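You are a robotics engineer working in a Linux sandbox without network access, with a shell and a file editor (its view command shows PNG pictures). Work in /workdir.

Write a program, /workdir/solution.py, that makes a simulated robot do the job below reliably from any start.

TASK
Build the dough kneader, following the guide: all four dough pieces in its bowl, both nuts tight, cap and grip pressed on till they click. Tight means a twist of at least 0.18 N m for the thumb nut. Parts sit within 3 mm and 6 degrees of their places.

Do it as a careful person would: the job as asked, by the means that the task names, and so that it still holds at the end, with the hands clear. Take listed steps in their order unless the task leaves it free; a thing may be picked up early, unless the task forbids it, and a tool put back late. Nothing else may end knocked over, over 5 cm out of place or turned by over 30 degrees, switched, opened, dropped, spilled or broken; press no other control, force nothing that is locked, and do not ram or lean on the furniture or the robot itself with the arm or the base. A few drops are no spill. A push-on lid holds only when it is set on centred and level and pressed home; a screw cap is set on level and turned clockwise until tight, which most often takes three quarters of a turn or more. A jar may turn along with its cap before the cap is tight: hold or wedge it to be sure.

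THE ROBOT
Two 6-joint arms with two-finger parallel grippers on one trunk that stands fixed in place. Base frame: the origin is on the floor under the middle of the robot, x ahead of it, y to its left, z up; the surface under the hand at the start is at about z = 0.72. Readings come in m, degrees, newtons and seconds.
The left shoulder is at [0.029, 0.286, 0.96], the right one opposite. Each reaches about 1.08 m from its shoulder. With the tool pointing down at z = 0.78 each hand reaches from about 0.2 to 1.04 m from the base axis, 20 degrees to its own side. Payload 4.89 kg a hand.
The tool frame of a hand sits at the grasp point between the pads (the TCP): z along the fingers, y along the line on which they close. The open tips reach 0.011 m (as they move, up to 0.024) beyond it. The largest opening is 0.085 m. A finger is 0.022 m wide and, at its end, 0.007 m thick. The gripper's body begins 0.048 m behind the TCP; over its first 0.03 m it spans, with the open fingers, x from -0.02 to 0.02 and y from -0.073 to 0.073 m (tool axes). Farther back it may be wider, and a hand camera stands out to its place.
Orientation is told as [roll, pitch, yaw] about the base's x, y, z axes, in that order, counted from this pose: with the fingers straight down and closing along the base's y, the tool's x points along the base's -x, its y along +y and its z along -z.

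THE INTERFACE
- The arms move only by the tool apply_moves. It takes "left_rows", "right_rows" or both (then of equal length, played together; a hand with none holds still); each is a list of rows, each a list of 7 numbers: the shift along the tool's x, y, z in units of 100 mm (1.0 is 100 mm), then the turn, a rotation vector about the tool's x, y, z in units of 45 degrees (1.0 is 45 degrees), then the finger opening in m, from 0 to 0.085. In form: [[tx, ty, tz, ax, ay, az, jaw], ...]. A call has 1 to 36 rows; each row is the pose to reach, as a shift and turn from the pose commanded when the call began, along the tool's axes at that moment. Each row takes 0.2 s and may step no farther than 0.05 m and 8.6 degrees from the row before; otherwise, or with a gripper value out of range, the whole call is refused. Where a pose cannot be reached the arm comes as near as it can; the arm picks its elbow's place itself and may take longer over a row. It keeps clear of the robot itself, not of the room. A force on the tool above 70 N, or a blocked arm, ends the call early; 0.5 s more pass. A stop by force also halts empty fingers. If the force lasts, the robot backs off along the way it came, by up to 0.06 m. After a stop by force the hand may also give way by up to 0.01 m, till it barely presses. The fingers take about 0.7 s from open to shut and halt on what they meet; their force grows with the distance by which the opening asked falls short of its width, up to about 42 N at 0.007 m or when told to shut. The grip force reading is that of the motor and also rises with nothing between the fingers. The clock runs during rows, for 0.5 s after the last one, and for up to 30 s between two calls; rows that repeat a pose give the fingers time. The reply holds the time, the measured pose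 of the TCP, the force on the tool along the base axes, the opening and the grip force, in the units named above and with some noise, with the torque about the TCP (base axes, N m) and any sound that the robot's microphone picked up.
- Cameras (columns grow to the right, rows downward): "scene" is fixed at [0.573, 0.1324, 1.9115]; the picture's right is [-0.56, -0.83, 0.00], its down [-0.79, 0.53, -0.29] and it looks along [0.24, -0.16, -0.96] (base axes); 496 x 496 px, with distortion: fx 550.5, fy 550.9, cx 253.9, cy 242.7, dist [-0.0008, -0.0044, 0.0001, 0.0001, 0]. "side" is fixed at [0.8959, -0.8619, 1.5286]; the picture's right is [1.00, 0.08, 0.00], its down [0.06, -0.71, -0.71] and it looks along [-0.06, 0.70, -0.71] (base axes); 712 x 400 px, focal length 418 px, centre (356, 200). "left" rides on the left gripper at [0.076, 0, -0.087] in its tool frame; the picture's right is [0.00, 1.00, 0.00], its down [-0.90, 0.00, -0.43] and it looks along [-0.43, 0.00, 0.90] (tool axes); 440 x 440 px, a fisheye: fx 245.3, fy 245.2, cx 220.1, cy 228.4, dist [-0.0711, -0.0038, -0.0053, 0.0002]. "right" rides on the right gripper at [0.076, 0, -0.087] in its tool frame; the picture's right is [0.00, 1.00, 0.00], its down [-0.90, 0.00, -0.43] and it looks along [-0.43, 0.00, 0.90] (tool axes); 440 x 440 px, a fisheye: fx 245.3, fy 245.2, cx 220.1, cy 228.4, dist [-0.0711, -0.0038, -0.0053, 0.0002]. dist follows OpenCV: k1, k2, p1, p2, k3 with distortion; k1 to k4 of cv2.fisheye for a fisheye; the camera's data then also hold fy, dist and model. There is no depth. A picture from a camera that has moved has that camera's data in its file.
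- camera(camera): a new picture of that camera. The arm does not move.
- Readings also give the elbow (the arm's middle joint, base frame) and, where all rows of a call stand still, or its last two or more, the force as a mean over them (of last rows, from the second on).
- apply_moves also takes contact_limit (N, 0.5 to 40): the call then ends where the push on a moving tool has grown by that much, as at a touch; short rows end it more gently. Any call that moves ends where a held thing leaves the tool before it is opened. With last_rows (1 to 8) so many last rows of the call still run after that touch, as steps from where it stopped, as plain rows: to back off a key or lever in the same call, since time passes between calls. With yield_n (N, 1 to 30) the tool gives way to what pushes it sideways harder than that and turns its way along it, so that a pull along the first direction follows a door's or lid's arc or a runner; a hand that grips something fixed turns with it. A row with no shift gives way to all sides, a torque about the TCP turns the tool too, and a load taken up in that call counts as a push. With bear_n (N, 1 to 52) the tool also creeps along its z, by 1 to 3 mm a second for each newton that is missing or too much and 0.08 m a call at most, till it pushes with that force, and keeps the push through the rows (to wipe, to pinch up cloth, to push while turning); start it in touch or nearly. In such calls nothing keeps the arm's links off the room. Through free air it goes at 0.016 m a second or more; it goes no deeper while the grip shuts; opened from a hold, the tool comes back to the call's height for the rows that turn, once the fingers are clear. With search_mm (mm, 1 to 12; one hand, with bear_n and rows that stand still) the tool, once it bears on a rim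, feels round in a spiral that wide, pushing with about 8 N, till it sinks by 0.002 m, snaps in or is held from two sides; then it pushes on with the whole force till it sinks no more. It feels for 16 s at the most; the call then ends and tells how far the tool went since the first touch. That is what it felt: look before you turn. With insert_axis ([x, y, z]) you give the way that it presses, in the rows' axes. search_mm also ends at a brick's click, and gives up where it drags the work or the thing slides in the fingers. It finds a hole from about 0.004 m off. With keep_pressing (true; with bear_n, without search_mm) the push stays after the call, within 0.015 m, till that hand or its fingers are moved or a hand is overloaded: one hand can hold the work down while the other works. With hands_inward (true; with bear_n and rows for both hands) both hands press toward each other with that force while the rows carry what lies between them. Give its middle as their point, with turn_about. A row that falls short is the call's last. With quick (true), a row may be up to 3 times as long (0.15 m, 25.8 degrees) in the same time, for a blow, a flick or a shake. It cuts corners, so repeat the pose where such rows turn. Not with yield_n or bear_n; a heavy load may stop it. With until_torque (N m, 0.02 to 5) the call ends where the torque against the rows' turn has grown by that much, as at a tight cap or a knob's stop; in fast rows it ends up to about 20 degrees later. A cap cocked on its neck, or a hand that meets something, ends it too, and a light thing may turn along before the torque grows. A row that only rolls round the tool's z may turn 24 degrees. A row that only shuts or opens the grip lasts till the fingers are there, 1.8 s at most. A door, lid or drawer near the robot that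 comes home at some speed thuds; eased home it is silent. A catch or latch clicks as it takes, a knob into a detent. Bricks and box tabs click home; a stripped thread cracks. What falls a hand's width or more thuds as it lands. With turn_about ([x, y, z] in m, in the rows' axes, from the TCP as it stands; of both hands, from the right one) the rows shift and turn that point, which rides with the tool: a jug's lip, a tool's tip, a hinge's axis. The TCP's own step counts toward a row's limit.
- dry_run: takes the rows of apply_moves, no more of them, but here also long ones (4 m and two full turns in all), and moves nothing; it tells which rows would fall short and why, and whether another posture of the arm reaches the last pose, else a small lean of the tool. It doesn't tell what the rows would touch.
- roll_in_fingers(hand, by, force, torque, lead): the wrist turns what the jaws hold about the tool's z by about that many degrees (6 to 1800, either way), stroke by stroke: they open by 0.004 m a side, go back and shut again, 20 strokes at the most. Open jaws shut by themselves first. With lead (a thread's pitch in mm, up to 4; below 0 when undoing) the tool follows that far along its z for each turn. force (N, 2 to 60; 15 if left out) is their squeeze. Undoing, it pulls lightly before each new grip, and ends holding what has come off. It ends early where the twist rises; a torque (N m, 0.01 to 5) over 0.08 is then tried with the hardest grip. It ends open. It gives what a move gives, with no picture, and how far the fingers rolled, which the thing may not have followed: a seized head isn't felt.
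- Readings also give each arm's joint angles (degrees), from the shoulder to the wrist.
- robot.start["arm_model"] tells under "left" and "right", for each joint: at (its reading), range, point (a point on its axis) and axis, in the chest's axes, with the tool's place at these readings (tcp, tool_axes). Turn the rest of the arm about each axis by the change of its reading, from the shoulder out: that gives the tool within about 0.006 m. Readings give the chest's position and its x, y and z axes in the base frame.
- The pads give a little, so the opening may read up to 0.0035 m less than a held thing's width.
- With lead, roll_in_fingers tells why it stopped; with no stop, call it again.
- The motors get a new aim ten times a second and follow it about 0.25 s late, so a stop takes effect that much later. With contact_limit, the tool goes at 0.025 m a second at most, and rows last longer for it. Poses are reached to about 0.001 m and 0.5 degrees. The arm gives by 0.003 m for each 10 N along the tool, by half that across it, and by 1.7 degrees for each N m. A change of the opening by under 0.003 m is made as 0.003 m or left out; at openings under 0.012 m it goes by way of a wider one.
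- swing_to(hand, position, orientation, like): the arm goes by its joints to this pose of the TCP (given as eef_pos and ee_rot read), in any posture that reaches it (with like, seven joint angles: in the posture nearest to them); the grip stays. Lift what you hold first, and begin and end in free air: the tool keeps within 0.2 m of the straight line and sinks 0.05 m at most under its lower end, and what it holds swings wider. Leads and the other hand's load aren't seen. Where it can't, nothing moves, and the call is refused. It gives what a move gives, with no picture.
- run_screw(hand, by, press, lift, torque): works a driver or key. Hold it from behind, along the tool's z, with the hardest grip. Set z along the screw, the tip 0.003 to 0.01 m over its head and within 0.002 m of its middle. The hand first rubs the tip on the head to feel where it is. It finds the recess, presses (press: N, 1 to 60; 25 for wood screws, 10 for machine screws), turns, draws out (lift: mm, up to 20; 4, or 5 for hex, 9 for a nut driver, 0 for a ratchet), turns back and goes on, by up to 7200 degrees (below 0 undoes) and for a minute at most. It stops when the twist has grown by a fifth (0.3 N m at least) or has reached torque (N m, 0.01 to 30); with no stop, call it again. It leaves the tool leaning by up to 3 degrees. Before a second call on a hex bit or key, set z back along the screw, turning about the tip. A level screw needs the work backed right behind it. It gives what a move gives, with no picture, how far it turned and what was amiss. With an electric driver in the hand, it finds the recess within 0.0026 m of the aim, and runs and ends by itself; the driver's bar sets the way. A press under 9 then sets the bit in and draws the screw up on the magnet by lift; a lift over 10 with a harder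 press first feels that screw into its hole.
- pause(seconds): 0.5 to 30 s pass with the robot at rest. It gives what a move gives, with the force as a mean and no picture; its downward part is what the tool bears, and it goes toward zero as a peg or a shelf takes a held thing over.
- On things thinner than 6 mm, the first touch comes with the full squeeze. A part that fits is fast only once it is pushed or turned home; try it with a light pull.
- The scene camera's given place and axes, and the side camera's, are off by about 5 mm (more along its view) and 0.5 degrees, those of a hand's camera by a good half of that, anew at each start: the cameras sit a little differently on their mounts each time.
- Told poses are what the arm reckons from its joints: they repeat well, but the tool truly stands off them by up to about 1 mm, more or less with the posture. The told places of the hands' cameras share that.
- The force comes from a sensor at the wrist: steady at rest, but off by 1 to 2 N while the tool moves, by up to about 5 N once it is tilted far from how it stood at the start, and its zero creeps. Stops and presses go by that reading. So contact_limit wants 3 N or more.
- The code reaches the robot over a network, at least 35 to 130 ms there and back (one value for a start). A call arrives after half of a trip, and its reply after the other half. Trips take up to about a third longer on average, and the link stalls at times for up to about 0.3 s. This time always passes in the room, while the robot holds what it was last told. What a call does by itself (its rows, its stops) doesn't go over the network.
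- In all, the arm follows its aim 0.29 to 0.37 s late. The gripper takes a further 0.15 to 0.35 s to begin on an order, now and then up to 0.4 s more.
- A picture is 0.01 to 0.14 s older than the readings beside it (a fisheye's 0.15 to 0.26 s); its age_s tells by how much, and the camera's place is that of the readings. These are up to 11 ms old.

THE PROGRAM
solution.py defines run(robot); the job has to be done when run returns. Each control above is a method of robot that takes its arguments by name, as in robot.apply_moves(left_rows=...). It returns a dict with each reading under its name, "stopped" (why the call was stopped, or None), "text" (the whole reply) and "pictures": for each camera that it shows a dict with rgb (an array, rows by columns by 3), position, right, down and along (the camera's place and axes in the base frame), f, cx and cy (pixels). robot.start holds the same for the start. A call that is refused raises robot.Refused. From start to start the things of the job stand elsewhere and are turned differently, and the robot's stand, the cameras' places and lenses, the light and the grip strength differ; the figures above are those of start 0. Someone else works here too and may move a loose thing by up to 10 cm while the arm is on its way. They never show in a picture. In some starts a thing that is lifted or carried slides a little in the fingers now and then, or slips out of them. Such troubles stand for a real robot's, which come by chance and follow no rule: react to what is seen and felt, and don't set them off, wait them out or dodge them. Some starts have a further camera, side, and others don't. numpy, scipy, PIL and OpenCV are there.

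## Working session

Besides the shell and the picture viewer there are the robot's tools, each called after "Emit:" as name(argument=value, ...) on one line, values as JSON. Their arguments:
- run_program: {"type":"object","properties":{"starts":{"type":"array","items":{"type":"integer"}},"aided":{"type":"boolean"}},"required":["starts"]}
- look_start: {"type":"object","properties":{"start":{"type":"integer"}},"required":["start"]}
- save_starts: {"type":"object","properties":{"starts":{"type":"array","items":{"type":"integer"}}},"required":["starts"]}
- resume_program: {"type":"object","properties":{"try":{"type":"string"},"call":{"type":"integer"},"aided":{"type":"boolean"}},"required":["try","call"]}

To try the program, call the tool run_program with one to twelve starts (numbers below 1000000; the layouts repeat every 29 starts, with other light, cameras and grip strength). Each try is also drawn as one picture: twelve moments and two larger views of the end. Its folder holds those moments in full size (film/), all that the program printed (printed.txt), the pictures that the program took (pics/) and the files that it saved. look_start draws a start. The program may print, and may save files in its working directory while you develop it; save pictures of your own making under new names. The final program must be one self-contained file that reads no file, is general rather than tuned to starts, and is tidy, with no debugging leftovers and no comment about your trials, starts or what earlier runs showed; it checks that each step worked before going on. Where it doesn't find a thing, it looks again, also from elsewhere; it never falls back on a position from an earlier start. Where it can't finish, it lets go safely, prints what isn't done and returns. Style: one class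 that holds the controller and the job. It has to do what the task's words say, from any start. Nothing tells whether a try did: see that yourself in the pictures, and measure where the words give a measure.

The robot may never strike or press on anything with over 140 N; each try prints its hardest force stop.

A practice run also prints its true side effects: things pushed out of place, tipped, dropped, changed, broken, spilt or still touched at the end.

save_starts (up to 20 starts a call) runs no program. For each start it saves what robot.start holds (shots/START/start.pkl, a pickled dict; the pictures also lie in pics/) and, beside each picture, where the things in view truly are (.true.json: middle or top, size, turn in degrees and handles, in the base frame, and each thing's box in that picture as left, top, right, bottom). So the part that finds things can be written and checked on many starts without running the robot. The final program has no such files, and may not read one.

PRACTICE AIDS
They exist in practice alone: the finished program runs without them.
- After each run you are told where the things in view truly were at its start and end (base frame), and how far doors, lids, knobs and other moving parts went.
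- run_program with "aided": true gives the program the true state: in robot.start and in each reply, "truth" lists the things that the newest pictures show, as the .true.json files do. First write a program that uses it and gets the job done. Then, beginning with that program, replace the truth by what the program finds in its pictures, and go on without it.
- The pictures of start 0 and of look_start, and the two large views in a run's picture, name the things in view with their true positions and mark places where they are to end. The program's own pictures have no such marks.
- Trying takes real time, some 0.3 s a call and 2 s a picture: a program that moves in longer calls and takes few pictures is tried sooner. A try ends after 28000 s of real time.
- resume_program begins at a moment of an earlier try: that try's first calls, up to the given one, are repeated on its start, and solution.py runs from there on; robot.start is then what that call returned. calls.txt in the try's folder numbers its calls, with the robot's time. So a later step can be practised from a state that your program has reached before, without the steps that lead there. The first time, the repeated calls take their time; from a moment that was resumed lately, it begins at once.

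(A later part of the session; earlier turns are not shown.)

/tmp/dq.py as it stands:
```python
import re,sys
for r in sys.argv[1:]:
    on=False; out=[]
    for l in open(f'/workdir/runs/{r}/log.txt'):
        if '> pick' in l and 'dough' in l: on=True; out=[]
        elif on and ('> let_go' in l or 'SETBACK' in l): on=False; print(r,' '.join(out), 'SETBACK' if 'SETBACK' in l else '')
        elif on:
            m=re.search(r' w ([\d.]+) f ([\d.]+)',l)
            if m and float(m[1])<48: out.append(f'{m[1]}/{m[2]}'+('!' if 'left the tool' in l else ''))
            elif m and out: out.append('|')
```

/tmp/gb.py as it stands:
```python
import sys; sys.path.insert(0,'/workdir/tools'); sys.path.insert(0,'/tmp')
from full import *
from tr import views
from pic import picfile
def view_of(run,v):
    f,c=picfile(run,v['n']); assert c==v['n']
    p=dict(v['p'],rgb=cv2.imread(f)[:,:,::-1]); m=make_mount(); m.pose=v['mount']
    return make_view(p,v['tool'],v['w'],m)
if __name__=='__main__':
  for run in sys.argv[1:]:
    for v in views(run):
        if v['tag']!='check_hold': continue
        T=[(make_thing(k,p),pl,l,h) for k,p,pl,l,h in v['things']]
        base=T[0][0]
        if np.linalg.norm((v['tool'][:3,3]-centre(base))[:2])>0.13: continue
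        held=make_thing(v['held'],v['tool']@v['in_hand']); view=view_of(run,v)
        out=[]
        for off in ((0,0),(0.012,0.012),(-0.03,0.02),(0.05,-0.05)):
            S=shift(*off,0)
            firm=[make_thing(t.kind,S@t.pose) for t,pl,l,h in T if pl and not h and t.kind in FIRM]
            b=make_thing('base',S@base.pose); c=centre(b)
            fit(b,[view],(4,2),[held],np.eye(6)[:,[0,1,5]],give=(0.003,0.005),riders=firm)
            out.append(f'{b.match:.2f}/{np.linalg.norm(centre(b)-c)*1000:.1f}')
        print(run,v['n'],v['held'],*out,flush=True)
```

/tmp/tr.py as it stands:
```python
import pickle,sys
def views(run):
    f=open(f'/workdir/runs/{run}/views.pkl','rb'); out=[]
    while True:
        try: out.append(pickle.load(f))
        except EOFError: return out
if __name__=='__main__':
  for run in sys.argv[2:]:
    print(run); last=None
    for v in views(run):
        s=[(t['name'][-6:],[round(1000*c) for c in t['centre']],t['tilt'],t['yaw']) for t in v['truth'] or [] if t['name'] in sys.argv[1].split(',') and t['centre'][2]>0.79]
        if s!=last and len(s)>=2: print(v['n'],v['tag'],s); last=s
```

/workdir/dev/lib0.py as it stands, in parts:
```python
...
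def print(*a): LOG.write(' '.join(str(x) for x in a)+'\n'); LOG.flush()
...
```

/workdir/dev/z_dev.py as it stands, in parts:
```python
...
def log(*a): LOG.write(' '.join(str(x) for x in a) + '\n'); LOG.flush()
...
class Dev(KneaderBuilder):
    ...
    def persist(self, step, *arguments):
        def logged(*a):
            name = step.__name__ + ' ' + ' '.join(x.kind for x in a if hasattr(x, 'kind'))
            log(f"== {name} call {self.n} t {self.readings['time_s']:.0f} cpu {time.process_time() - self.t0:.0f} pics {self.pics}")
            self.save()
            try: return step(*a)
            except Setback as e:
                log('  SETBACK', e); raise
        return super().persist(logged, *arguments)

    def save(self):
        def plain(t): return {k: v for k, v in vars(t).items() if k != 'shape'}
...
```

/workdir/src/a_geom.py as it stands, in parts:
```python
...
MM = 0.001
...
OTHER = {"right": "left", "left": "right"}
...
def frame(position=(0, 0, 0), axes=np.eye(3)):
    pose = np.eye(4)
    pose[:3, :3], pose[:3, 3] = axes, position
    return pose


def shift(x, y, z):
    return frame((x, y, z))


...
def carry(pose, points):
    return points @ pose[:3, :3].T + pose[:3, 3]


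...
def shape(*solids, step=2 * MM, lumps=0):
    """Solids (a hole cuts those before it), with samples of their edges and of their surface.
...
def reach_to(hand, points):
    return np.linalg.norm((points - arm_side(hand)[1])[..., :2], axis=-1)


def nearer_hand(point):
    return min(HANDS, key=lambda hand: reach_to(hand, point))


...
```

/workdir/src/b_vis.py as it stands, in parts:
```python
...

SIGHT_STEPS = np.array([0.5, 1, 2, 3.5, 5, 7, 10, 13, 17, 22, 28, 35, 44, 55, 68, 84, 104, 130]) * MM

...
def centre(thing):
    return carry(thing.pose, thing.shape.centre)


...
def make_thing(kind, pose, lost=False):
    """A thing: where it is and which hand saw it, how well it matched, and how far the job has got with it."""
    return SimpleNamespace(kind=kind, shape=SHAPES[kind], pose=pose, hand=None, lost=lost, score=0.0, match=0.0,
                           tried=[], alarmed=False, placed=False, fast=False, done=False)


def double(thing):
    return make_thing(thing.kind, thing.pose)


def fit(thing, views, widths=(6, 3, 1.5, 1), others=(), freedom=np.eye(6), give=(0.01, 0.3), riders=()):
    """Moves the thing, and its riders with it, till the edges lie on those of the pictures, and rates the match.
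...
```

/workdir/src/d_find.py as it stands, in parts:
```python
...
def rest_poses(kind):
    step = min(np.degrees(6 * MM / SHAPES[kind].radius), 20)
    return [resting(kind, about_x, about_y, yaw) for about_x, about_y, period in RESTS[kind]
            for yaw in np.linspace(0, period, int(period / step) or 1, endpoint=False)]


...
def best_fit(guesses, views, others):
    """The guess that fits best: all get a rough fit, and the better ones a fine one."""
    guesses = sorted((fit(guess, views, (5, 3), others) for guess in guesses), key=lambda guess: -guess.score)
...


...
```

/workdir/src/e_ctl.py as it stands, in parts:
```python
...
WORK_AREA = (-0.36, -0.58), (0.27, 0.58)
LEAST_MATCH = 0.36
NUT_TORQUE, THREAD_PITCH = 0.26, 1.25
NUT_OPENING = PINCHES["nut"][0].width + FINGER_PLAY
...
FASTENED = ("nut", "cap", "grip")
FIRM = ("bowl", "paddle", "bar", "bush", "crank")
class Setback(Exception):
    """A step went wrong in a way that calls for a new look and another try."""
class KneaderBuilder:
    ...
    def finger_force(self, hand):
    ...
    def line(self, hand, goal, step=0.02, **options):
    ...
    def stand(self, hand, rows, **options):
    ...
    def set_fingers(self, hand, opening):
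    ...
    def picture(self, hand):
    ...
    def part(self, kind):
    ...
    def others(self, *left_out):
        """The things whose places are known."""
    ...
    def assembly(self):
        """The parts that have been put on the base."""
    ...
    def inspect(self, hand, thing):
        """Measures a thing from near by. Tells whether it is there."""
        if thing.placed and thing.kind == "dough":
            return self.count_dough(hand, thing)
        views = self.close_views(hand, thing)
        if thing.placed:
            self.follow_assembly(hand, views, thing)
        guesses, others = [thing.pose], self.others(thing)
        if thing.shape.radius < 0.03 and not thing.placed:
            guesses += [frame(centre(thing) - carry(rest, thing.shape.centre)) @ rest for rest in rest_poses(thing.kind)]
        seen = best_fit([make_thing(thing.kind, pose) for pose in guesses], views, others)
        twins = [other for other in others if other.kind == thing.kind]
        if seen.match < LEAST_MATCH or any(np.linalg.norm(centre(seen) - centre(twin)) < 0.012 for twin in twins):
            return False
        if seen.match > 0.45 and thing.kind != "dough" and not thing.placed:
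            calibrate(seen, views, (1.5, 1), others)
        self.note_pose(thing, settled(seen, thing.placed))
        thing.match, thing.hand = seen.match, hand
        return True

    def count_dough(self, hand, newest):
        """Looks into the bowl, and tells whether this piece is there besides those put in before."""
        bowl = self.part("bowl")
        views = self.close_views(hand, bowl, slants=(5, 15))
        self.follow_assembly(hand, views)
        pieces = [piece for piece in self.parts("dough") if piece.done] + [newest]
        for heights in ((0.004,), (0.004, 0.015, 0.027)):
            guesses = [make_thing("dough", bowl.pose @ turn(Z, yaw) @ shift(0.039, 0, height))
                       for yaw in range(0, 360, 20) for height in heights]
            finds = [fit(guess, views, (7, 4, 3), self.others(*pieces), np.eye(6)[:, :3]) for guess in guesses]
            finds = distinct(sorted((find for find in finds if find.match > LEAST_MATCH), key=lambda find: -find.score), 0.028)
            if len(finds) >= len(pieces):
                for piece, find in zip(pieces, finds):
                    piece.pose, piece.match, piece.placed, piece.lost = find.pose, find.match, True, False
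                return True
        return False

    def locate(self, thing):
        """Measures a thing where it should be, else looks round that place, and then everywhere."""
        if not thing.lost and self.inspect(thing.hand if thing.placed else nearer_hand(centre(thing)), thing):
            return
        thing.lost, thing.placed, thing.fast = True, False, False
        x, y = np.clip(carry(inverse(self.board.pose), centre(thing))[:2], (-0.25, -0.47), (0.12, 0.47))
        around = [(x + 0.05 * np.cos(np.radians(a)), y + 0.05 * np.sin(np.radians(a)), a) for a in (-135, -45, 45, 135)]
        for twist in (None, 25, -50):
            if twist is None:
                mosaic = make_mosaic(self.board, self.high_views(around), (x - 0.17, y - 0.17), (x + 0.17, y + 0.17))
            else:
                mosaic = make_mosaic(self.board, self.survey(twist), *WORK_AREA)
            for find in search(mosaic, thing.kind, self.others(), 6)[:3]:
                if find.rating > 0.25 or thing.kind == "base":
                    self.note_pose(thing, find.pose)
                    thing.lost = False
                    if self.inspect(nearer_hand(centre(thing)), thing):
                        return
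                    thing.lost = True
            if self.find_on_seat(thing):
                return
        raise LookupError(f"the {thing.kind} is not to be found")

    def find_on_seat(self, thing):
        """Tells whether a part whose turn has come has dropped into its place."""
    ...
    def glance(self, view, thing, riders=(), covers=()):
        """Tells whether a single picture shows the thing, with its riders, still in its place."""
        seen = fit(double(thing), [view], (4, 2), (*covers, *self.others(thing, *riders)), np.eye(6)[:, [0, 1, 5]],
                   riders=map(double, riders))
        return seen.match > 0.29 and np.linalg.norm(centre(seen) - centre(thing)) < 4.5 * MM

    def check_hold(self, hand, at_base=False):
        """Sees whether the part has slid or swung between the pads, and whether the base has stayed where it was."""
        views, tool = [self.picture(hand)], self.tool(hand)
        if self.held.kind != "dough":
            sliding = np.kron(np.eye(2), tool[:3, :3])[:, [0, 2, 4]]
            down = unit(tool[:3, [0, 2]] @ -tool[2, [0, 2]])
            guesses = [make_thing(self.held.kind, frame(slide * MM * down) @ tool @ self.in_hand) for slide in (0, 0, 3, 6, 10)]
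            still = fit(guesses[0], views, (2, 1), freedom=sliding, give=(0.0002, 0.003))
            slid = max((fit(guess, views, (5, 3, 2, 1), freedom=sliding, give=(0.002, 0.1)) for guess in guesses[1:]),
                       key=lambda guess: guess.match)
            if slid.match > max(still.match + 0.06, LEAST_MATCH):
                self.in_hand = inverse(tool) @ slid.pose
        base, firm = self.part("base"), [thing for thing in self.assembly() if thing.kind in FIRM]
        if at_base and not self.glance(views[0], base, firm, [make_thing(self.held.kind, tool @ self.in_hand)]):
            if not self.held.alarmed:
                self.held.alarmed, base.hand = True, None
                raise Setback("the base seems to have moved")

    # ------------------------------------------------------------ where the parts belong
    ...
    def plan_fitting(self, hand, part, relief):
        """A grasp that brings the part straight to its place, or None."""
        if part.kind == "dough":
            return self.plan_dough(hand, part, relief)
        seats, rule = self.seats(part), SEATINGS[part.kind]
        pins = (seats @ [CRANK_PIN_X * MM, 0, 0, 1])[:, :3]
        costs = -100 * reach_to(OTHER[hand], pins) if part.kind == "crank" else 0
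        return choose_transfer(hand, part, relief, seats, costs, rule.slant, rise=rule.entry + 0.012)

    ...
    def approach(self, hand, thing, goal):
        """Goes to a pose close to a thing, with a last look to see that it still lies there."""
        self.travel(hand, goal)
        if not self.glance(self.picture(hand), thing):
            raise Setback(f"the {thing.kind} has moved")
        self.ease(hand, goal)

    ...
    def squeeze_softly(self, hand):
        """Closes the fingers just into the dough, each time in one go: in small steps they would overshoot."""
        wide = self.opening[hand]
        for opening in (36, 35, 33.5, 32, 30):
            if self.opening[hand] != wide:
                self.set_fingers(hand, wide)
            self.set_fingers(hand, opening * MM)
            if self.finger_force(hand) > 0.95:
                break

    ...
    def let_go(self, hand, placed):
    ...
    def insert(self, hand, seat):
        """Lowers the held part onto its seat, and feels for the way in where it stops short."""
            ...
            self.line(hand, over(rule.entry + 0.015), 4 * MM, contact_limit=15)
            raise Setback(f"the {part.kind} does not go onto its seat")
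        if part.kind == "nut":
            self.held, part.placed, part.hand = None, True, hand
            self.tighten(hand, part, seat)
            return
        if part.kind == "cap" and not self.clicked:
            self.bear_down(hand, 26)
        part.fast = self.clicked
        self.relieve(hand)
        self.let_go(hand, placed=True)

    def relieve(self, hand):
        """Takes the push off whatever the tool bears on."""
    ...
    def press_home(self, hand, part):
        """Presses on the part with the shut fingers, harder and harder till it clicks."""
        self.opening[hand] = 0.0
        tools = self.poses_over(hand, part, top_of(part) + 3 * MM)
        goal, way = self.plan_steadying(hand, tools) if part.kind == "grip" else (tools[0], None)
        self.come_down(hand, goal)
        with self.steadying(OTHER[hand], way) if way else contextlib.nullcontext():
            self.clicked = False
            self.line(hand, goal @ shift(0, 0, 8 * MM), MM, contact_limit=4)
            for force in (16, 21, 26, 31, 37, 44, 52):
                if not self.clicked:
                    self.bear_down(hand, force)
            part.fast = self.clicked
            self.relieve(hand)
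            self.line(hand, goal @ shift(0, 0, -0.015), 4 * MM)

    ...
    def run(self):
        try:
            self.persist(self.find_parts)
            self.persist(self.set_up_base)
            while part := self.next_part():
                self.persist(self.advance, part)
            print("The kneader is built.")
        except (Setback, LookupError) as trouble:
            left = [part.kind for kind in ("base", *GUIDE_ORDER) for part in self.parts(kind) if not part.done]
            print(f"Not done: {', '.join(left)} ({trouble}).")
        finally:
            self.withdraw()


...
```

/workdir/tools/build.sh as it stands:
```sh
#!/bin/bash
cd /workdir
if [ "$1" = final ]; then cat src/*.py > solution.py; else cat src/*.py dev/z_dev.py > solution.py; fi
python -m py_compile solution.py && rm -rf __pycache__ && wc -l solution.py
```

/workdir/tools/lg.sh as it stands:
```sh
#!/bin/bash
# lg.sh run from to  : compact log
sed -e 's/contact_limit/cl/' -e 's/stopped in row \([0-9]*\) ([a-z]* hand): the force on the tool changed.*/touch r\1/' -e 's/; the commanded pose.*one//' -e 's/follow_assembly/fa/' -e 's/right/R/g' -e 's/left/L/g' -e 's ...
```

View /workdir/v/a.png

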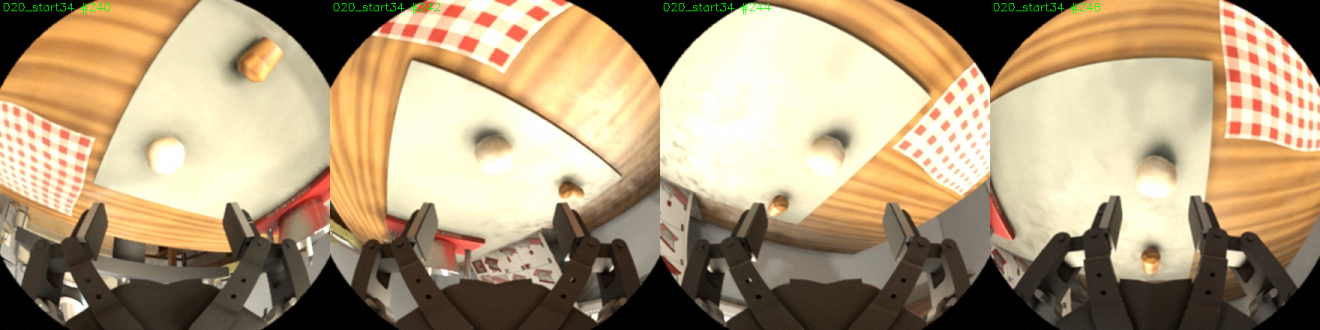

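```bash
cd /workdir && cat > /tmp/fm.py <<'E'
import sys; sys.path.insert(0,'/tmp')
from gb import *
import collections
cv2.setNumThreads(1)
rng=np.random.default_rng(0); res=collections.defaultdict(list)
NM={'dough piece':'dough','thumb nut':'nut','red cap':'cap','wooden grip':'grip','brass bush':'bush','crank arm':'crank'}
for run in sys.argv[1:]:
    V=views(run)
    for i,v in enumerate(V):
        if v['tag']!='glance' or i<3 or any(u['tag'] for u in V[i-3:i]): continue
for run in sys.argv[1:]:
    L=open(f'/workdir/runs/{run}/log.txt').read().split('\n'); V=views(run); idx={v['n']:i for i,v in enumerate(V)}
    for a,b in zip(L,L[1:]):
        if 'views till' in a and 'high' not in a and b.startswith('  inspect') and 'placed' not in b and 'True' in b:
            kind=b.split()[2]
            if kind not in NM.values(): continue
            i=idx[int(a.split('#')[1])]; vs=[view_of(run,v) for v in V[i-2:i+1]]
            c=np.array(b.split('at [')[1].split(']')[0].split(),float)/1000
            true=[np.array(t['centre']) for t in V[i]['truth']]
            got=0
            for _ in range(12):
                ang=rng.uniform(0,6.3); p=c+0.05*np.array([np.cos(ang),np.sin(ang),0])
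                if min(np.linalg.norm((p-t)[:2]) for t in true)<0.045: continue
                t=make_thing(kind,np.eye(4)); gs=[frame(p-carry(r,t.shape.centre))@r for r in rest_poses(kind)] if t.shape.radius<0.03 else [frame(p-t.shape.centre)]
                if kind=='dough': gs=[frame(p-t.shape.centre)]
                s=best_fit([make_thing(kind,g) for g in gs],vs,())
                res[kind].append(round(s.match,2)); got+=1
                if got>=(4 if kind=='dough' else 1): break
for k,v in res.items(): print(k,len(v),np.percentile(v,[50,80,90,97,100]).round(2))
E
OMP_NUM_THREADS=1 timeout 550 python /tmp/fm.py 020_start34 020_start38 020_start43 020_start44 019_start36
```

```text
dough 100 [0.11 0.14 0.16 0.2  0.27]
nut 21 [0.07 0.11 0.16 0.18 0.22]
bush 10 [0.08 0.11 0.12 0.13 0.14]
crank 7 [0.04 0.08 0.1  0.11 0.12]
cap 7 [0.05 0.12 0.15 0.18 0.19]
grip 11 [0.09 0.15 0.21 0.22 0.22]
```

```bash
cd /workdir && python - <<'E'
p='src/e_ctl.py'; s=open(p).read()
def rep(a,b,n=1):
    global s
    assert s.count(a)==n,(a,s.count(a)); s=s.replace(a,b)
rep("LEAST_MATCH = 0.36\n","")
rep("""        part.fast = self.clicked
        self.relieve(hand)
        self.let_go(hand, placed=True)
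""","""        self.relieve(hand)
        self.let_go(hand, placed=True)
        part.fast = self.clicked
""")
rep('''        """Presses on the part with the shut fingers, harder and harder till it clicks."""''',
    '''        """Presses on the part with the shut fingers till it clicks, or has borne more than such a fit ever takes."""''')
rep("""            part.fast = self.clicked
            self.relieve(hand)
            self.line(hand, goal @ shift(0, 0, -0.015), 4 * MM)
""","""            part.fast = self.clicked or self.readings[hand + "_ft_force"][2] > 46
            self.relieve(hand)
            self.line(hand, goal @ shift(0, 0, -0.015), 4 * MM)
            part.fast |= self.clicked
""")
rep("""        if not thing.lost and self.inspect(thing.hand if thing.placed else nearer_hand(centre(thing)), thing):
            return
""","""        hand = thing.hand if thing.placed and thing.kind not in FASTENED else nearer_hand(centre(thing))
        if not thing.lost and self.inspect(hand, thing):
            return
""")
rep("""costs = -100 * reach_to(OTHER[hand], pins) if part.kind == "crank" else 0""",
    """costs = -100 * reach_to(OTHER[nearer_hand(centre(self.part("base")))], pins) if part.kind == "crank" else 0""")
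rep("""        for opening in (36, 35, 33.5, 32, 30):""","""        for opening in (35, 33.5, 32, 30):""")
rep("""            self.set_fingers(hand, opening * MM)
            if self.finger_force(hand) > 0.95:""","""            self.set_fingers(hand, opening * MM)
            self.stand(hand, 2)
            if self.finger_force(hand) > 1.4:""")
rep("""        if seen.match < LEAST_MATCH or any(np.linalg""","""        if seen.match < thing.least_match or any(np.linalg""")
rep("""                if find.rating > 0.25 or thing.kind == "base":""","""                if find.rating > 0.7 * thing.least_match or thing.kind == "base":""")
rep("""            if self.find_on_seat(thing):
                return
        raise""","""            if self.find_on_seat(thing):
                return
            thing.least_match = max(thing.least_match - 0.05, 0.25)
        raise""")
rep('''        """Measures a thing where it should be, else looks round that place, and then everywhere."""''',
    '''        """Measures a thing where it should be, else looks round that place and then everywhere, also for fainter outlines."""''')
rep('''        """Tells whether a single picture shows the thing, with its riders, still in its place."""
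        seen = fit(double(thing), [view], (4, 2), (*covers, *self.others(thing, *riders)), np.eye(6)[:, [0, 1, 5]],
                   riders=map(double, riders))
        return seen.match > 0.29 and np.linalg.norm(centre(seen) - centre(thing)) < 4.5 * MM
''','''        """Makes sure by a single picture that the thing, with its riders, is still in its place.

        Such an alarm is not raised twice running, since the thing has then just been measured anew.
        """
        seen = fit(double(thing), [view], (4, 2), (*covers, *self.others(thing, *riders)), np.eye(6)[:, [0, 1, 5]],
                   riders=map(double, riders))
        moved = seen.match < 0.78 * thing.least_match or np.linalg.norm(centre(seen) - centre(thing)) > 4.5 * MM
        thing.alarmed = moved and not thing.alarmed
        if thing.alarmed:
            thing.hand = None
            raise Setback(f"the {thing.kind} seems to have moved")
''')
rep('''        base, firm = self.part("base"), [thing for thing in self.assembly() if thing.kind in FIRM]
        if at_base and not self.glance(views[0], base, firm, [make_thing(self.held.kind, tool @ self.in_hand)]):
            if not self.held.alarmed:
                self.held.alarmed, base.hand = True, None
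                raise Setback("the base seems to have moved")
''','''        if at_base:
            firm = [thing for thing in self.assembly() if thing.kind in FIRM]
            self.glance(views[0], self.part("base"), firm, [make_thing(self.held.kind, tool @ self.in_hand)])
''')
rep('''        if not self.glance(self.picture(hand), thing):
            raise Setback(f"the {thing.kind} has moved")
''','''        self.glance(self.picture(hand), thing)
''')
rep("""        hand = thing.hand if thing.placed and thing.kind not in FASTENED else nearer_hand(centre(thing))
""","""        hand = thing.hand if thing.placed and thing.hand and thing.kind not in FASTENED else nearer_hand(centre(thing))
""")
open(p,'w').write(s)
p='src/b_vis.py'; s=open(p).read()
rep("""SIGHT_STEPS =""","""LEAST_MATCH = 0.36
SIGHT_STEPS =""")
rep("""                           tried=[], alarmed=False,""","""                           least_match=0.3 if kind == "dough" else LEAST_MATCH,
                           tried=[], alarmed=False,""")
open(p,'w').write(s)
E
tools/build.sh; grep -n "\.hand\b" src/e_ctl.py
```

```text
1999 solution.py
272:        base.hand = hand
296:        thing.match, thing.hand = seen.match, hand
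318:        hand = thing.hand if thing.placed and thing.hand and thing.kind not in FASTENED else nearer_hand(centre(thing))
366:            thing.hand = None
521:        part.pose, part.placed, part.hand = self.tool(hand) @ self.in_hand, placed, hand
563:            self.held, part.placed, part.hand = None, True, hand
726:        hand = base.hand
736:            goals = laid_out(free_spots(crowded, part, part.hand, hand), lowered(part))
737:            transfer = choose_transfer(part.hand, part, relief, goals, most_gap=MOST_FALL)
740:            self.pick(part.hand, part, transfer)
741:            self.set_down(part.hand, transfer.goal)
759:        hand = part.hand
772:            if fitting and base.hand != hand:
```

```bash
cd /workdir && python - <<'E'
p='src/e_ctl.py'; s=open(p).read()
def rep(a,b,n=1):
    global s
    assert s.count(a)==n,(a,s.count(a)); s=s.replace(a,b)
rep("""                    piece.pose, piece.match, piece.placed, piece.lost = find.pose, find.match, True, False
""","""                    piece.pose, piece.hand, piece.placed, piece.lost = find.pose, hand, True, False
""")
rep("        except (Setback, LookupError) as trouble:","        except Exception as trouble:")
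open(p,'w').write(s)
p='dev/z_dev.py'; s=open(p).read()
rep("""                log('  SETBACK', e); raise
""","""                log('  SETBACK', e); raise
            except Exception:
                log(traceback.format_exc()); raise
""")
open(p,'w').write(s)
E
tools/build.sh; cat > tools/sum.sh <<'E'
#!/bin/bash
for r in "$@"; do echo "-- $r"; /workdir/tools/lg.sh $r "" "" | grep -E "SETBACK|heard|Trace|Error|END|passed its limit|False [0-9]|in_place \w+ False" | sed -e 's/\[.*heard/ heard/' | grep -v "heard: snap" | cut -c1-130 | uniq -c | cut -c6- | head -14; done
E
chmod +x tools/sum.sh
```

```text
2001 solution.py
```

Emit:
run_program(starts=[60,62,64,66,68,70], aided=true)

```text
start 60: the program ran to its end; ended at 2029 s after 742 calls; force stops 0; side effects: none; picture: runs/021_start60/film.png
truly, at the start (base frame, m): kneader base middle [0.761, -0.18, 0.798], turned 14.0 degrees; kneader bowl middle [0.882, 0.105, 0.769], turned -90.0 degrees; dough paddle middle [0.917, -0.375, 0.797], turned -90.0 degrees; dough piece middle [0.699, 0.191, 0.745], turned -48.0 degrees; dough piece middle [0.611, 0.173, 0.736], turned -19.0 degrees; dough piece middle [0.644, 0.071, 0.74], turned 79.0 degrees; dough piece middle [0.75, -0.008, 0.745], turned -105.0 degrees; cross bar middle [0.822, -0.44, 0.735], turned -90.0 degrees; brass bush middle [0.581, -0.444, 0.73], turned -115.0 degrees; crank arm middle [0.63, -0.355, 0.743], turned -54.0 degrees; thumb nut middle [0.915, -0.538, 0.738], turned 130.0 degrees; thumb nut middle [1.011, -0.407, 0.733], turned 83.0 degrees; red cap middle [0.716, -0.579, 0.736], turned 33.0 degrees; wooden grip middle [0.874, 0.276, 0.741], turned -41.0 degrees
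truly, at the end (base frame, m): kneader base middle [0.761, -0.18, 0.798], turned 13.0 degrees; kneader bowl middle [0.761, -0.18, 0.789], turned -96.0 degrees; dough paddle middle [0.761, -0.181, 0.821], turned 12.0 degrees; dough piece middle [0.747, -0.213, 0.769], turned -39.0 degrees; dough piece middle [0.727, -0.16, 0.769], turned -14.0 degrees; dough piece middle [0.778, -0.138, 0.77], turned -53.0 degrees; dough piece middle [0.75, -0.008, 0.745], turned -105.0 degrees; cross bar middle [0.76, -0.182, 0.849], turned 14.0 degrees; brass bush middle [0.761, -0.182, 0.854], turned -91.0 degrees; crank arm middle [0.791, -0.176, 0.883], turned 12.0 degrees; thumb nut middle [0.658, -0.205, 0.864], turned 149.0 degrees; thumb nut middle [0.864, -0.156, 0.864], turned -35.0 degrees; red cap middle [0.761, -0.182, 0.889], turned 78.0 degrees; wooden grip middle [0.821, -0.17, 0.901], turned -76.0 degrees; napkin middle [0.611, 0.439, 0.72], its own corners [[0.478, 0.575, 0.721], [0.474, 0.315, 0.721], [0.737, 0.308, 0.721], [0.741, 0.568, 0.722]], 100% lying open; kitchen scale tare button middle [0.225, -0.739, 0.779], slid to -0.0 (shut 0.0, open 0.002)
truly, parts that move: kitchen scale tare button slides from 0 (shut) to 2 (open) mm: -0 at the start, -0 to -0 on the way, -0 at the end
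The kneader is built.

start 62: the program ran to its end; ended at 1753 s after 641 calls; force stops 0; side effects: none; picture: runs/021_start62/film.png
truly, at the start (base frame, m): kneader base middle [0.753, -0.104, 0.798], turned 92.0 degrees; kneader bowl middle [0.882, 0.155, 0.769], turned -90.0 degrees; dough paddle middle [0.917, -0.325, 0.797], turned -90.0 degrees; dough piece middle [0.644, 0.245, 0.74], turned 154.0 degrees; dough piece middle [0.645, 0.317, 0.74], turned -86.0 degrees; dough piece middle [0.704, 0.144, 0.745], turned 171.0 degrees; dough piece middle [0.69, 0.075, 0.745], turned -69.0 degrees; cross bar middle [0.822, -0.39, 0.735], turned -90.0 degrees; brass bush middle [0.682, -0.395, 0.739], turned 96.0 degrees; crank arm middle [0.728, -0.289, 0.747], turned 163.0 degrees; thumb nut middle [1.013, -0.388, 0.733], turned -83.0 degrees; thumb nut middle [0.976, -0.513, 0.738], turned 85.0 degrees; red cap middle [0.585, -0.501, 0.727], turned 174.0 degrees; wooden grip middle [0.834, 0.264, 0.741], turned -96.0 degrees
truly, at the end (base frame, m): kneader base middle [0.753, -0.104, 0.798], turned 92.0 degrees; kneader bowl middle [0.753, -0.103, 0.789], turned -112.0 degrees; dough paddle middle [0.754, -0.105, 0.821], turned -89.0 degrees; dough piece middle [0.78, -0.071, 0.769], turned -170.0 degrees; dough piece middle [0.784, -0.131, 0.769], turned 145.0 degrees; dough piece middle [0.73, -0.068, 0.769], turned 158.0 degrees; dough piece middle [0.726, -0.132, 0.769], turned -4.0 degrees; cross bar middle [0.754, -0.104, 0.849], turned 92.0 degrees; brass bush middle [0.754, -0.105, 0.854], turned 109.0 degrees; crank arm middle [0.755, -0.136, 0.883], turned -89.0 degrees; thumb nut middle [0.75, 0.002, 0.864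], turned -105.0 degrees; thumb nut middle [0.757, -0.21, 0.864], turned 93.0 degrees; red cap middle [0.754, -0.106, 0.889], turned -138.0 degrees; wooden grip middle [0.756, -0.167, 0.9], turned 124.0 degrees; napkin middle [0.612, 0.488, 0.72], its own corners [[0.478, 0.625, 0.721], [0.474, 0.365, 0.721], [0.737, 0.357, 0.721], [0.741, 0.617, 0.722]], 100% lying open; kitchen scale tare button middle [0.225, -0.689, 0.779], slid to -0.0 (shut 0.0, open 0.002)
truly, parts that move: kitchen scale tare button slides from 0 (shut) to 2 (open) mm: -0 at the start, -0 to -0 on the way, -0 at the end
The kneader is built.

start 64: the program ran to its end; ended at 1554 s after 527 calls; force stops 0; side effects: none; picture: runs/021_start64/film.png
truly, at the start (base frame, m): kneader base middle [0.772, -0.1, 0.798], turned -90.0 degrees; kneader bowl middle [0.832, 0.155, 0.769], turned -90.0 degrees; dough paddle middle [0.867, -0.325, 0.797], turned -90.0 degrees; dough piece middle [0.704, 0.288, 0.745], turned -52.0 degrees; dough piece middle [0.547, 0.312, 0.736], turned -91.0 degrees; dough piece middle [0.591, 0.137, 0.74], turned 5.0 degrees; dough piece middle [0.648, -0.114, 0.745], turned 7.0 degrees; cross bar middle [0.776, -0.377, 0.735], turned -74.0 degrees; brass bush middle [0.632, -0.43, 0.739], turned -177.0 degrees; crank arm middle [0.646, -0.222, 0.747], turned -89.0 degrees; thumb nut middle [0.935, -0.431, 0.738], turned 82.0 degrees; thumb nut middle [0.886, -0.534, 0.738], turned -83.0 degrees; red cap middle [0.647, -0.38, 0.736], turned -175.0 degrees; wooden grip middle [0.81, 0.315, 0.741], turned 28.0 degrees
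truly, at the end (base frame, m): kneader base middle [0.772, -0.1, 0.798], turned -90.0 degrees; kneader bowl middle [0.772, -0.1, 0.789], turned -127.0 degrees; dough paddle middle [0.773, -0.1, 0.821], turned -89.0 degrees; dough piece middle [0.803, -0.074, 0.769], turned -20.0 degrees; dough piece middle [0.746, -0.068, 0.769], turned -127.0 degrees; dough piece middle [0.744, -0.115, 0.769], turned 58.0 degrees; dough piece middle [0.802, -0.126, 0.769], turned -53.0 degrees; cross bar middle [0.773, -0.1, 0.849], turned 90.0 degrees; brass bush middle [0.773, -0.1, 0.854], turned -162.0 degrees; crank arm middle [0.774, -0.131, 0.883], turned -89.0 degrees; thumb nut middle [0.772, 0.006, 0.864], turned 99.0 degrees; thumb nut middle [0.772, -0.206, 0.864], turned -82.0 degrees; red cap middle [0.773, -0.101, 0.889], turned -142.0 degrees; wooden grip middle [0.775, -0.162, 0.901], turned 12.0 degrees; napkin middle [0.562, 0.488, 0.72], its own corners [[0.428, 0.625, 0.721], [0.424, 0.365, 0.721], [0.687, 0.357, 0.721], [0.691, 0.617, 0.722]], 100% lying open; kitchen scale tare button middle [0.175, -0.689, 0.779], slid to -0.0 (shut 0.0, open 0.002)
truly, parts that move: kitchen scale tare button slides from 0 (shut) to 2 (open) mm: -0 at the start, -0 to -0 on the way, -0 at the end
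The kneader is built.

start 66: the program ran to its end; ended at 1678 s after 597 calls; force stops 0; side effects: kn lump2 broken; kn lump3 broken; picture: runs/021_start66/film.png
truly, at the start (base frame, m): kneader base middle [0.822, -0.1, 0.798], turned -90.0 degrees; kneader bowl middle [0.882, 0.155, 0.769], turned -90.0 degrees; dough paddle middle [0.917, -0.325, 0.797], turned -90.0 degrees; dough piece middle [0.597, 0.275, 0.736], turned -139.0 degrees; dough piece middle [0.751, 0.294, 0.745], turned -134.0 degrees; dough piece middle [0.629, 0.099, 0.736], turned 88.0 degrees; dough piece middle [0.698, -0.245, 0.745], turned 98.0 degrees; cross bar middle [0.805, -0.466, 0.735], turned -104.0 degrees; brass bush middle [0.713, -0.538, 0.739], turned -2.0 degrees; crank arm middle [0.615, -0.189, 0.738], turned -97.0 degrees; thumb nut middle [0.97, -0.455, 0.738], turned 6.0 degrees; thumb nut middle [0.983, -0.346, 0.738], turned -150.0 degrees; red cap middle [0.585, -0.577, 0.727], turned 81.0 degrees; wooden grip middle [0.902, 0.306, 0.741], turned -104.0 degrees
truly, at the end (base frame, m): kneader base middle [0.822, -0.1, 0.798], turned -90.0 degrees; kneader bowl middle [0.821, -0.099, 0.789], turned -58.0 degrees; dough paddle middle [0.822, -0.1, 0.821], turned -95.0 degrees; dough piece middle [0.793, -0.072, 0.769], turned -178.0 degrees; dough piece middle [0.847, -0.072, 0.769], turned -76.0 degrees; dough piece middle [0.795, -0.124, 0.769], turned 131.0 degrees; dough piece middle [0.852, -0.127, 0.769], turned 46.0 degrees; cross bar middle [0.821, -0.1, 0.849], turned -90.0 degrees; brass bush middle [0.822, -0.1, 0.854], turned 12.0 degrees; crank arm middle [0.818, -0.13, 0.883], turned -97.0 degrees; thumb nut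 middle [0.822, -0.206, 0.864], turned 10.0 degrees; thumb nut middle [0.822, 0.006, 0.864], turned -154.0 degrees; red cap middle [0.821, -0.101, 0.889], turned 180.0 degrees; wooden grip middle [0.814, -0.161, 0.901], turned 167.0 degrees; napkin middle [0.611, 0.489, 0.72], its own corners [[0.478, 0.625, 0.721], [0.474, 0.365, 0.721], [0.737, 0.358, 0.721], [0.741, 0.618, 0.722]], 100% lying open; kitchen scale tare button middle [0.225, -0.689, 0.779], slid to -0.0 (shut 0.0, open 0.002)
truly, parts that move: kitchen scale tare button slides from 0 (shut) to 2 (open) mm: -0 at the start, -0 to -0 on the way, -0 at the end
The kneader is built.

start 68: the program ran to its end; ended at 1647 s after 582 calls; force stops 0; side effects: kn lump1 broken; picture: runs/021_start68/film.png
truly, at the start (base frame, m): kneader base middle [0.546, -0.546, 0.798], turned -135.0 degrees; kneader bowl middle [0.769, -0.408, 0.769], turned -135.0 degrees; dough paddle middle [0.454, -0.772, 0.797], turned -135.0 degrees; dough piece middle [0.606, -0.158, 0.736], turned 151.0 degrees; dough piece middle [0.676, -0.264, 0.745], turned -92.0 degrees; dough piece middle [0.552, -0.22, 0.736], turned -48.0 degrees; dough piece middle [0.532, -0.308, 0.74], turned 83.0 degrees; cross bar middle [0.341, -0.751, 0.735], turned -135.0 degrees; brass bush middle [0.235, -0.653, 0.739], turned -72.0 degrees; crank arm middle [0.35, -0.491, 0.744], turned 66.0 degrees; thumb nut middle [0.387, -0.878, 0.738], turned -35.0 degrees; thumb nut middle [0.332, -0.954, 0.738], turned -55.0 degrees; red cap middle [0.154, -0.752, 0.736], turned -94.0 degrees; wooden grip middle [0.876, -0.298, 0.741], turned -132.0 degrees; orange t-shirt middle [0.14, -0.982, 0.752], its own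 corners (two of the hem, then the upper outer ends) [[0.08, -0.929, 0.721], [0.137, -0.974, 0.721], [0.105, -1.086, 0.721], [0.155, -0.889, 0.721]], the middle of its top edge [0.183, -1.057, 0.725], 21% lying open; napkin middle [0.813, 0.019, 0.72], its own corners [[0.815, 0.21, 0.721], [0.628, 0.029, 0.721], [0.809, -0.162, 0.721], [0.996, 0.019, 0.722]], 100% lying open
truly, at the end (base frame, m): kneader base middle [0.546, -0.546, 0.798], turned -135.0 degrees; kneader bowl middle [0.545, -0.545, 0.789], turned -152.0 degrees; dough paddle middle [0.545, -0.546, 0.821], turned -130.0 degrees; dough piece middle [0.549, -0.504, 0.769], turned 30.0 degrees; dough piece middle [0.546, -0.586, 0.769], turned 172.0 degrees; dough piece middle [0.585, -0.543, 0.769], turned -64.0 degrees; dough piece middle [0.51, -0.551, 0.769], turned 83.0 degrees; cross bar middle [0.545, -0.545, 0.849], turned 45.0 degrees; brass bush middle [0.545, -0.546, 0.854], turned -45.0 degrees; crank arm middle [0.524, -0.57, 0.883], turned -131.0 degrees; thumb nut middle [0.471, -0.621, 0.864], turned -43.0 degrees; thumb nut middle [0.621, -0.471, 0.864], turned -8.0 degrees; red cap middle [0.544, -0.547, 0.889], turned 28.0 degrees; wooden grip middle [0.504, -0.593, 0.901], turned 110.0 degrees; grey work board middle [0.546, -0.546, 0.724], turned -135.0 degrees; kneader guide middle [0.732, -0.732, 0.853], turned -135.0 degrees
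The kneader is built.

start 70: the program ran to its end; ended at 2034 s after 772 calls; force stops 0; side effects: none; picture: runs/021_start70/film.png
truly, at the start (base frame, m): kneader base middle [0.755, -0.153, 0.798], turned -91.0 degrees; kneader bowl middle [0.825, 0.13, 0.769], turned -94.0 degrees; dough paddle middle [0.867, -0.375, 0.797], turned -90.0 degrees; dough piece middle [0.595, 0.185, 0.74], turned 113.0 degrees; dough piece middle [0.622, 0.258, 0.745], turned 118.0 degrees; dough piece middle [0.617, 0.076, 0.745], turned -48.0 degrees; dough piece middle [0.592, -0.106, 0.74], turned -134.0 degrees; cross bar middle [0.772, -0.44, 0.735], turned -90.0 degrees; brass bush middle [0.525, -0.464, 0.73], turned -178.0 degrees; crank arm middle [0.579, -0.198, 0.743], turned -127.0 degrees; thumb nut middle [0.912, -0.469, 0.738], turned 48.0 degrees; thumb nut middle [0.933, -0.414, 0.738], turned -111.0 degrees; red cap middle [0.644, -0.572, 0.736], turned -112.0 degrees; wooden grip middle [0.849, 0.26, 0.741], turned -129.0 degrees
truly, at the end (base frame, m): kneader base middle [0.755, -0.153, 0.798], turned -91.0 degrees; kneader bowl middle [0.755, -0.152, 0.789], turned -126.0 degrees; dough paddle middle [0.755, -0.153, 0.821], turned -90.0 degrees; dough piece middle [0.73, -0.123, 0.773], turned 67.0 degrees; dough piece middle [0.781, -0.184, 0.769], turned 3.0 degrees; dough piece middle [0.723, -0.175, 0.769], turned 18.0 degrees; dough piece middle [0.789, -0.127, 0.769], turned -99.0 degrees; cross bar middle [0.755, -0.152, 0.849], turned 89.0 degrees; brass bush middle [0.755, -0.153, 0.854], turned -119.0 degrees; crank arm middle [0.754, -0.184, 0.883], turned -90.0 degrees; thumb nut middle [0.757, -0.047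, 0.864], turned 65.0 degrees; thumb nut middle [0.752, -0.259, 0.864], turned -120.0 degrees; red cap middle [0.755, -0.154, 0.889], turned -66.0 degrees; wooden grip middle [0.927, 0.401, 0.741], turned 95.0 degrees; napkin middle [0.562, 0.438, 0.72], its own corners [[0.428, 0.575, 0.721], [0.424, 0.315, 0.721], [0.687, 0.307, 0.721], [0.691, 0.567, 0.722]], 100% lying open; kitchen scale tare button middle [0.175, -0.739, 0.779], slid to -0.0 (shut 0.0, open 0.002)
truly, parts that move: kitchen scale tare button slides from 0 (shut) to 2 (open) mm: -0 at the start, -0 to -0 on the way, -0 at the end
Not done: grip (the grip is not to be found).
```

```bash
cd /workdir; tools/sum.sh 021_start{60,62,64,66,68,70}; python /tmp/dq.py 021_start{60,62,64,66,68,70} | cut -c5-100
```

```text
-- 021_start60
 3   SETBACK the part slipped out of the fingers
 1   SETBACK something is in the hand's way
 1   SETBACK the fingers missed the dough
 1   inspect L dough  False 0.30 at [513.7 394.0 740.4] lean 0.0 yaw 1 | minus truth [-236.3 402.0 -4.6] tilt 0 yaw -105.0
 1   SETBACK the part slipped out of the fingers
 1 END call 742 t 2029 cpu 179 pics 225
-- 021_start62
 1   inspect R dough  False 0.63 at [524.2 -68.8 739.2] lean 0.3 yaw -30 | minus truth [-13.8 10.2 3.2] tilt 0 yaw -127.0
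 1   inspect R crank  False 0.47 at [756.7 -409.1 746.5] lean 179.1 yaw 163 | minus truth [-1.3 -2.1 -0.5] tilt 0 yaw 157.0
 1 END call 641 t 1753 cpu 130 pics 189
-- 021_start64
 1 END call 527 t 1554 cpu 118 pics 153
-- 021_start66
 1   inspect R crank  False 0.51 at [727.2 -432.4 746.9] lean 179.4 yaw 173 | minus truth [-2.8 -0.4 -0.1] tilt 0 yaw 177.0
 1 END call 597 t 1678 cpu 126 pics 172
-- 021_start68
 1   SETBACK the part slipped out of the fingers
 1   inspect R crank  False 0.61 at [685.6 -272.6 752.3] lean 0.3 yaw 90 | minus truth [6.6 -1.6 5.3] tilt 0 yaw 77.0
 1   in_place crank False [1.  3.  6.1] fast False
 1   inspect R grip  False 0.54 at [662.5 -268.2 760.5] lean 85.8 yaw 90 | minus truth [-1.5 -1.2 19.5] tilt 85 yaw 103.0
 1 END call 582 t 1647 cpu 128 pics 172
-- 021_start70
 3   SETBACK the part slipped out of the fingers
 1    # 595 1647s L=20  heard: thud
 1   SETBACK the part slipped out of the fingers
 1   inspect L grip  False 0.52 at [877.2 311.5 725.1] lean 82.4 yaw -179 | minus truth [-49.8 -89.5 -15.9] tilt 180 yaw 95.0
 1   inspect L grip  False 0.52 at [811.4 311.5 726.3] lean 82.3 yaw -179 | minus truth [-115.6 -89.5 -14.7] tilt 180 yaw 95.0
 1   inspect R grip placed False 0.52 at [753.6 -215.9 905.9] lean 0.4 yaw 89 | minus truth [-173.4 -616.9 164.9] tilt 180 yaw 95.0
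 1   inspect R grip  False 0.52 at [712.1 -603.4 729.8] lean 85.7 yaw 86 | minus truth [-214.9 -1004.4 -11.2] tilt 180 yaw 95.0
 1   inspect R grip  False 0.52 at [745.9 -614.6 728.0] lean 68.4 yaw -1 | minus truth [-181.1 -1015.6 -13.0] tilt 180 yaw 95.0
 1   inspect R grip  False 0.52 at [787.7 -614.7 726.8] lean 70.9 yaw 2 | minus truth [-139.3 -1015.7 -14.2] tilt 180 yaw 95.0
 1   inspect R grip placed False 0.52 at [753.5 -215.8 905.5] lean 0.4 yaw 89 | minus truth [-173.5 -616.8 164.5] tilt 180 yaw 95.0
 1   inspect R grip  False 0.52 at [714.3 -603.3 730.1] lean 86.4 yaw 86 | minus truth [-212.7 -1004.3 -10.9] tilt 180 yaw 95.0
 1   inspect R grip  False 0.52 at [747.6 -613.7 729.6] lean 72.0 yaw 1 | minus truth [-179.4 -1014.7 -11.4] tilt 180 yaw 95.0
 1   inspect L grip  False 0.52 at [874.7 312.9 730.1] lean 65.9 yaw -173 | minus truth [-52.3 -88.1 -10.9] tilt 180 yaw 95.0
 1   inspect R grip placed False 0.52 at [753.8 -215.7 905.5] lean 0.3 yaw 89 | minus truth [-173.2 -616.7 164.5] tilt 180 yaw 95.0
start60 36.3/1.9 36.3/2.6 35.3/0.5! SETBACK
start60 35.9/2.6 35.9/2.3 35.9/2.2 35.9/3.0 35.9/2.3 35.9/2.5 
start60 36.3/2.0 36.3/2.4 34.9/0.1! SETBACK
start60 44.3/0.0! 35.3/3.1 35.3/2.6 34.9/2.1 34.9/3.2 34.9/3.2 
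start60 36.3/2.4 36.3/2.4 34.9/0.1! SETBACK
start60 36.3/2.5 36.3/2.4 35.9/1.7! SETBACK
start60 38.0/0.0! 35.9/2.1 35.9/2.2 35.9/2.1 35.9/1.6 35.9/1.7 
start60 35.3/0.0 35.3/0.1 | 33.2/0.1 33.2/0.0 | 32.3/0.0 32.3/0.0 | 30.4/0.0 30.4/0.0 | | SETBAC
start62 34.8/4.8 34.8/4.3 34.8/3.7 34.8/4.1 34.8/4.1 34.8/3.2 
start62 36.5/1.8 36.5/2.6 36.5/2.3 36.5/1.6 36.5/2.5 36.5/2.1 
start62 35.5/3.1 35.5/3.3 35.5/3.2 35.5/2.9 35.5/3.1 35.5/3.1 
start62 35.2/3.5 35.2/3.7 35.2/3.2 35.2/3.9 35.2/3.2 35.2/3.7 
start62 35.9/1.9 35.9/2.5 35.9/2.3 35.9/2.1 35.9/2.1 35.9/2.2 
start64 35.7/0.2! 36.0/0.8 | 34.0/2.2 34.0/2.1 34.0/2.0 34.0/2.7 34.0/2.6 34.0/2.1 
start64 34.7/3.8 34.7/3.9 34.7/3.4 34.7/4.7 34.7/3.9 34.7/3.5 
start64 34.7/4.0 34.7/4.0 34.7/4.1 34.7/4.4 34.7/4.2 34.7/4.1 
start64 35.4/3.6 35.4/3.7 35.4/3.2 35.4/3.2 35.4/3.8 35.4/3.4 
start66 35.9/2.2 35.9/2.8 35.9/2.8 35.9/2.6 35.9/2.1 35.9/2.2 
start66 35.2/0.0! 35.5/0.3 | 34.0/1.5 34.0/2.2 34.0/1.7 34.0/1.6 34.0/1.6 34.0/1.7 
start66 37.6/8.1! 35.9/2.8 35.9/2.4 35.9/2.4 35.9/2.6 35.9/1.9 
start66 35.5/0.1! 35.5/0.1 | 34.0/0.1! 34.0/0.9 | 32.9/1.6 32.9/1.9 32.9/1.6 32.9/1.8 32.9/1.8 3
start68 31.9/0.2 35.6/1.1! | 34.7/2.1 34.7/2.7 34.7/2.8 34.7/2.7 34.7/2.2 34.7/2.6 
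start68 36.1/1.9 36.1/2.1 36.1/2.0 36.1/2.8 36.1/2.0 36.1/1.9 
start68 36.1/3.1! 36.1/1.6 36.1/1.8 36.1/1.8 36.1/2.0 36.1/2.3 
start68 36.1/0.9! 36.1/0.7 | 33.9/1.5! 33.9/1.5 33.9/1.3 33.9/2.1 33.9/1.2 33.9/1.8 
start70 36.1/3.0 36.1/2.4 36.1/2.3 36.1/2.3 36.1/2.3 36.1/2.7 
start70 36.4/2.3 36.4/1.7 38.4/0.0! SETBACK
start70 36.4/2.1 36.4/2.1 34.7/0.0! SETBACK
start70 35.3/0.0 35.3/0.1 | 33.6/0.4 33.6/0.1 | 32.8/0.5 32.8/0.6 | 30.5/0.0! 30.5/1.2 30.5/0.9 
start70 36.4/2.3 36.4/2.2 36.1/2.2 36.1/2.4 36.1/2.0 36.1/2.4 
start70 36.4/2.0 36.4/1.7 35.6/0.0! SETBACK
start70 35.6/1.9 35.6/1.3 | 34.4/2.9 34.4/3.2 34.4/3.1 34.4/2.4 34.4/2.4 34.4/3.4 
start70 36.1/2.3 36.1/3.5 36.1/2.4 36.1/2.8 36.1/2.1 36.1/2.3 
```

```bash
cd /workdir && tools/lg.sh 021_start60 "" "== advance bar" | grep -E "found dough|== advance dough|inspect . dough|TRUTH moved dough|count_dough|in_place dough|SETB|> pick . dough|find_on_seat" | cut -c1-150
```

```text
  found dough 0.73 [612.4 173.3 735.2] 3 
  found dough 0.66 [646.2 71.4 738.0] 1 
  found dough 0.49 [700.1 191.1 742.8] 4 
  found dough 0.41 [515.4 365.8 736.1] 2 
== advance dough call 126 t 308 cpu 60 pics 45
  inspect L dough  True 0.57 at [612.0 173.8 735.8] lean 0.0 yaw -8 | minus truth [1.0 0.8 -0.2] tilt 0 yaw -19.0
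  > pick L dough
  SETBACK the part slipped out of the fingers
== advance dough call 147 t 353 cpu 63 pics 52
  inspect L dough  True 0.61 at [611.9 173.0 735.4] lean 0.0 yaw -5 | minus truth [0.9 -1.0 -0.6] tilt 0 yaw -17.0
  > pick L dough
== advance dough call 176 t 412 cpu 66 pics 61
  > count_dough L dough
  inspect L dough placed True 0.61 at [728.5 -160.0 765.1] lean 0.4 yaw 137 | minus truth [1.5 -1.0 -3.9] tilt 0 yaw -14.0
  in_place dough True  fast False
== advance dough call 184 t 430 cpu 67 pics 64
  inspect L dough  True 0.52 at [645.4 71.1 740.1] lean 0.0 yaw 2 | minus truth [1.4 0.1 0.1] tilt 29 yaw 79.0
  > pick L dough
  SETBACK the part slipped out of the fingers
== advance dough call 198 t 457 cpu 68 pics 68
  inspect L dough  True 0.55 at [537.7 49.2 741.6] lean 0.0 yaw 9 | minus truth [1.7 -1.8 1.6] tilt 78 yaw 57.0
  > pick L dough
== advance dough call 227 t 517 cpu 71 pics 77
  > count_dough L dough
  inspect L dough placed True 0.55 at [728.2 -159.7 765.2] lean 0.5 yaw 137 | minus truth [1.2 -0.7 -3.8] tilt 0 yaw -14.0
  in_place dough True  fast False
== advance dough call 234 t 533 cpu 73 pics 80
  inspect L dough  True 0.45 at [698.9 191.2 743.0] lean 0.0 yaw -4 | minus truth [-0.1 0.2 -2.0] tilt 0 yaw -48.0
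  > pick L dough
  SETBACK the part slipped out of the fingers
== advance dough call 248 t 561 cpu 73 pics 84
  inspect L dough  True 0.45 at [700.0 192.2 743.4] lean 0.0 yaw 1 | minus truth [0.0 0.2 -1.6] tilt 0 yaw -53.0
  > pick L dough
  SETBACK something is in the hand's way
  found dough 0.61 [791.4 -150.2 771.2] 1 
  found dough 0.55 [728.2 -159.7 765.2] 1 
  found dough 0.49 [701.2 191.8 743.3] 6 
  found dough 0.45 [518.0 392.0 736.9] 2 
== advance dough call 326 t 722 cpu 103 pics 113
  inspect L dough  True 0.46 at [699.7 191.8 743.4] lean 0.0 yaw 1 | minus truth [-0.3 -0.2 -1.6] tilt 0 yaw -53.0
  > pick L dough
== advance dough call 347 t 790 cpu 104 pics 118
  > count_dough L dough
  inspect L dough placed True 0.46 at [728.2 -159.8 765.5] lean 0.7 yaw 137 | minus truth [1.2 -0.8 -3.5] tilt 0 yaw -14.0
  in_place dough True  fast False
== advance dough call 353 t 798 cpu 105 pics 121
  inspect L dough  True 0.30 at [513.7 394.0 740.4] lean 0.0 yaw 1 | minus truth [-236.3 402.0 -4.6] tilt 0 yaw -105.0
  > pick L dough
  SETBACK the fingers missed the dough
== advance dough call 377 t 853 cpu 118 pics 125
  inspect L dough  False 0.30 at [513.7 394.0 740.4] lean 0.0 yaw 1 | minus truth [-236.3 402.0 -4.6] tilt 0 yaw -105.0
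  > find_on_seat dough
  > count_dough R dough
  in_place dough True  fast False
```

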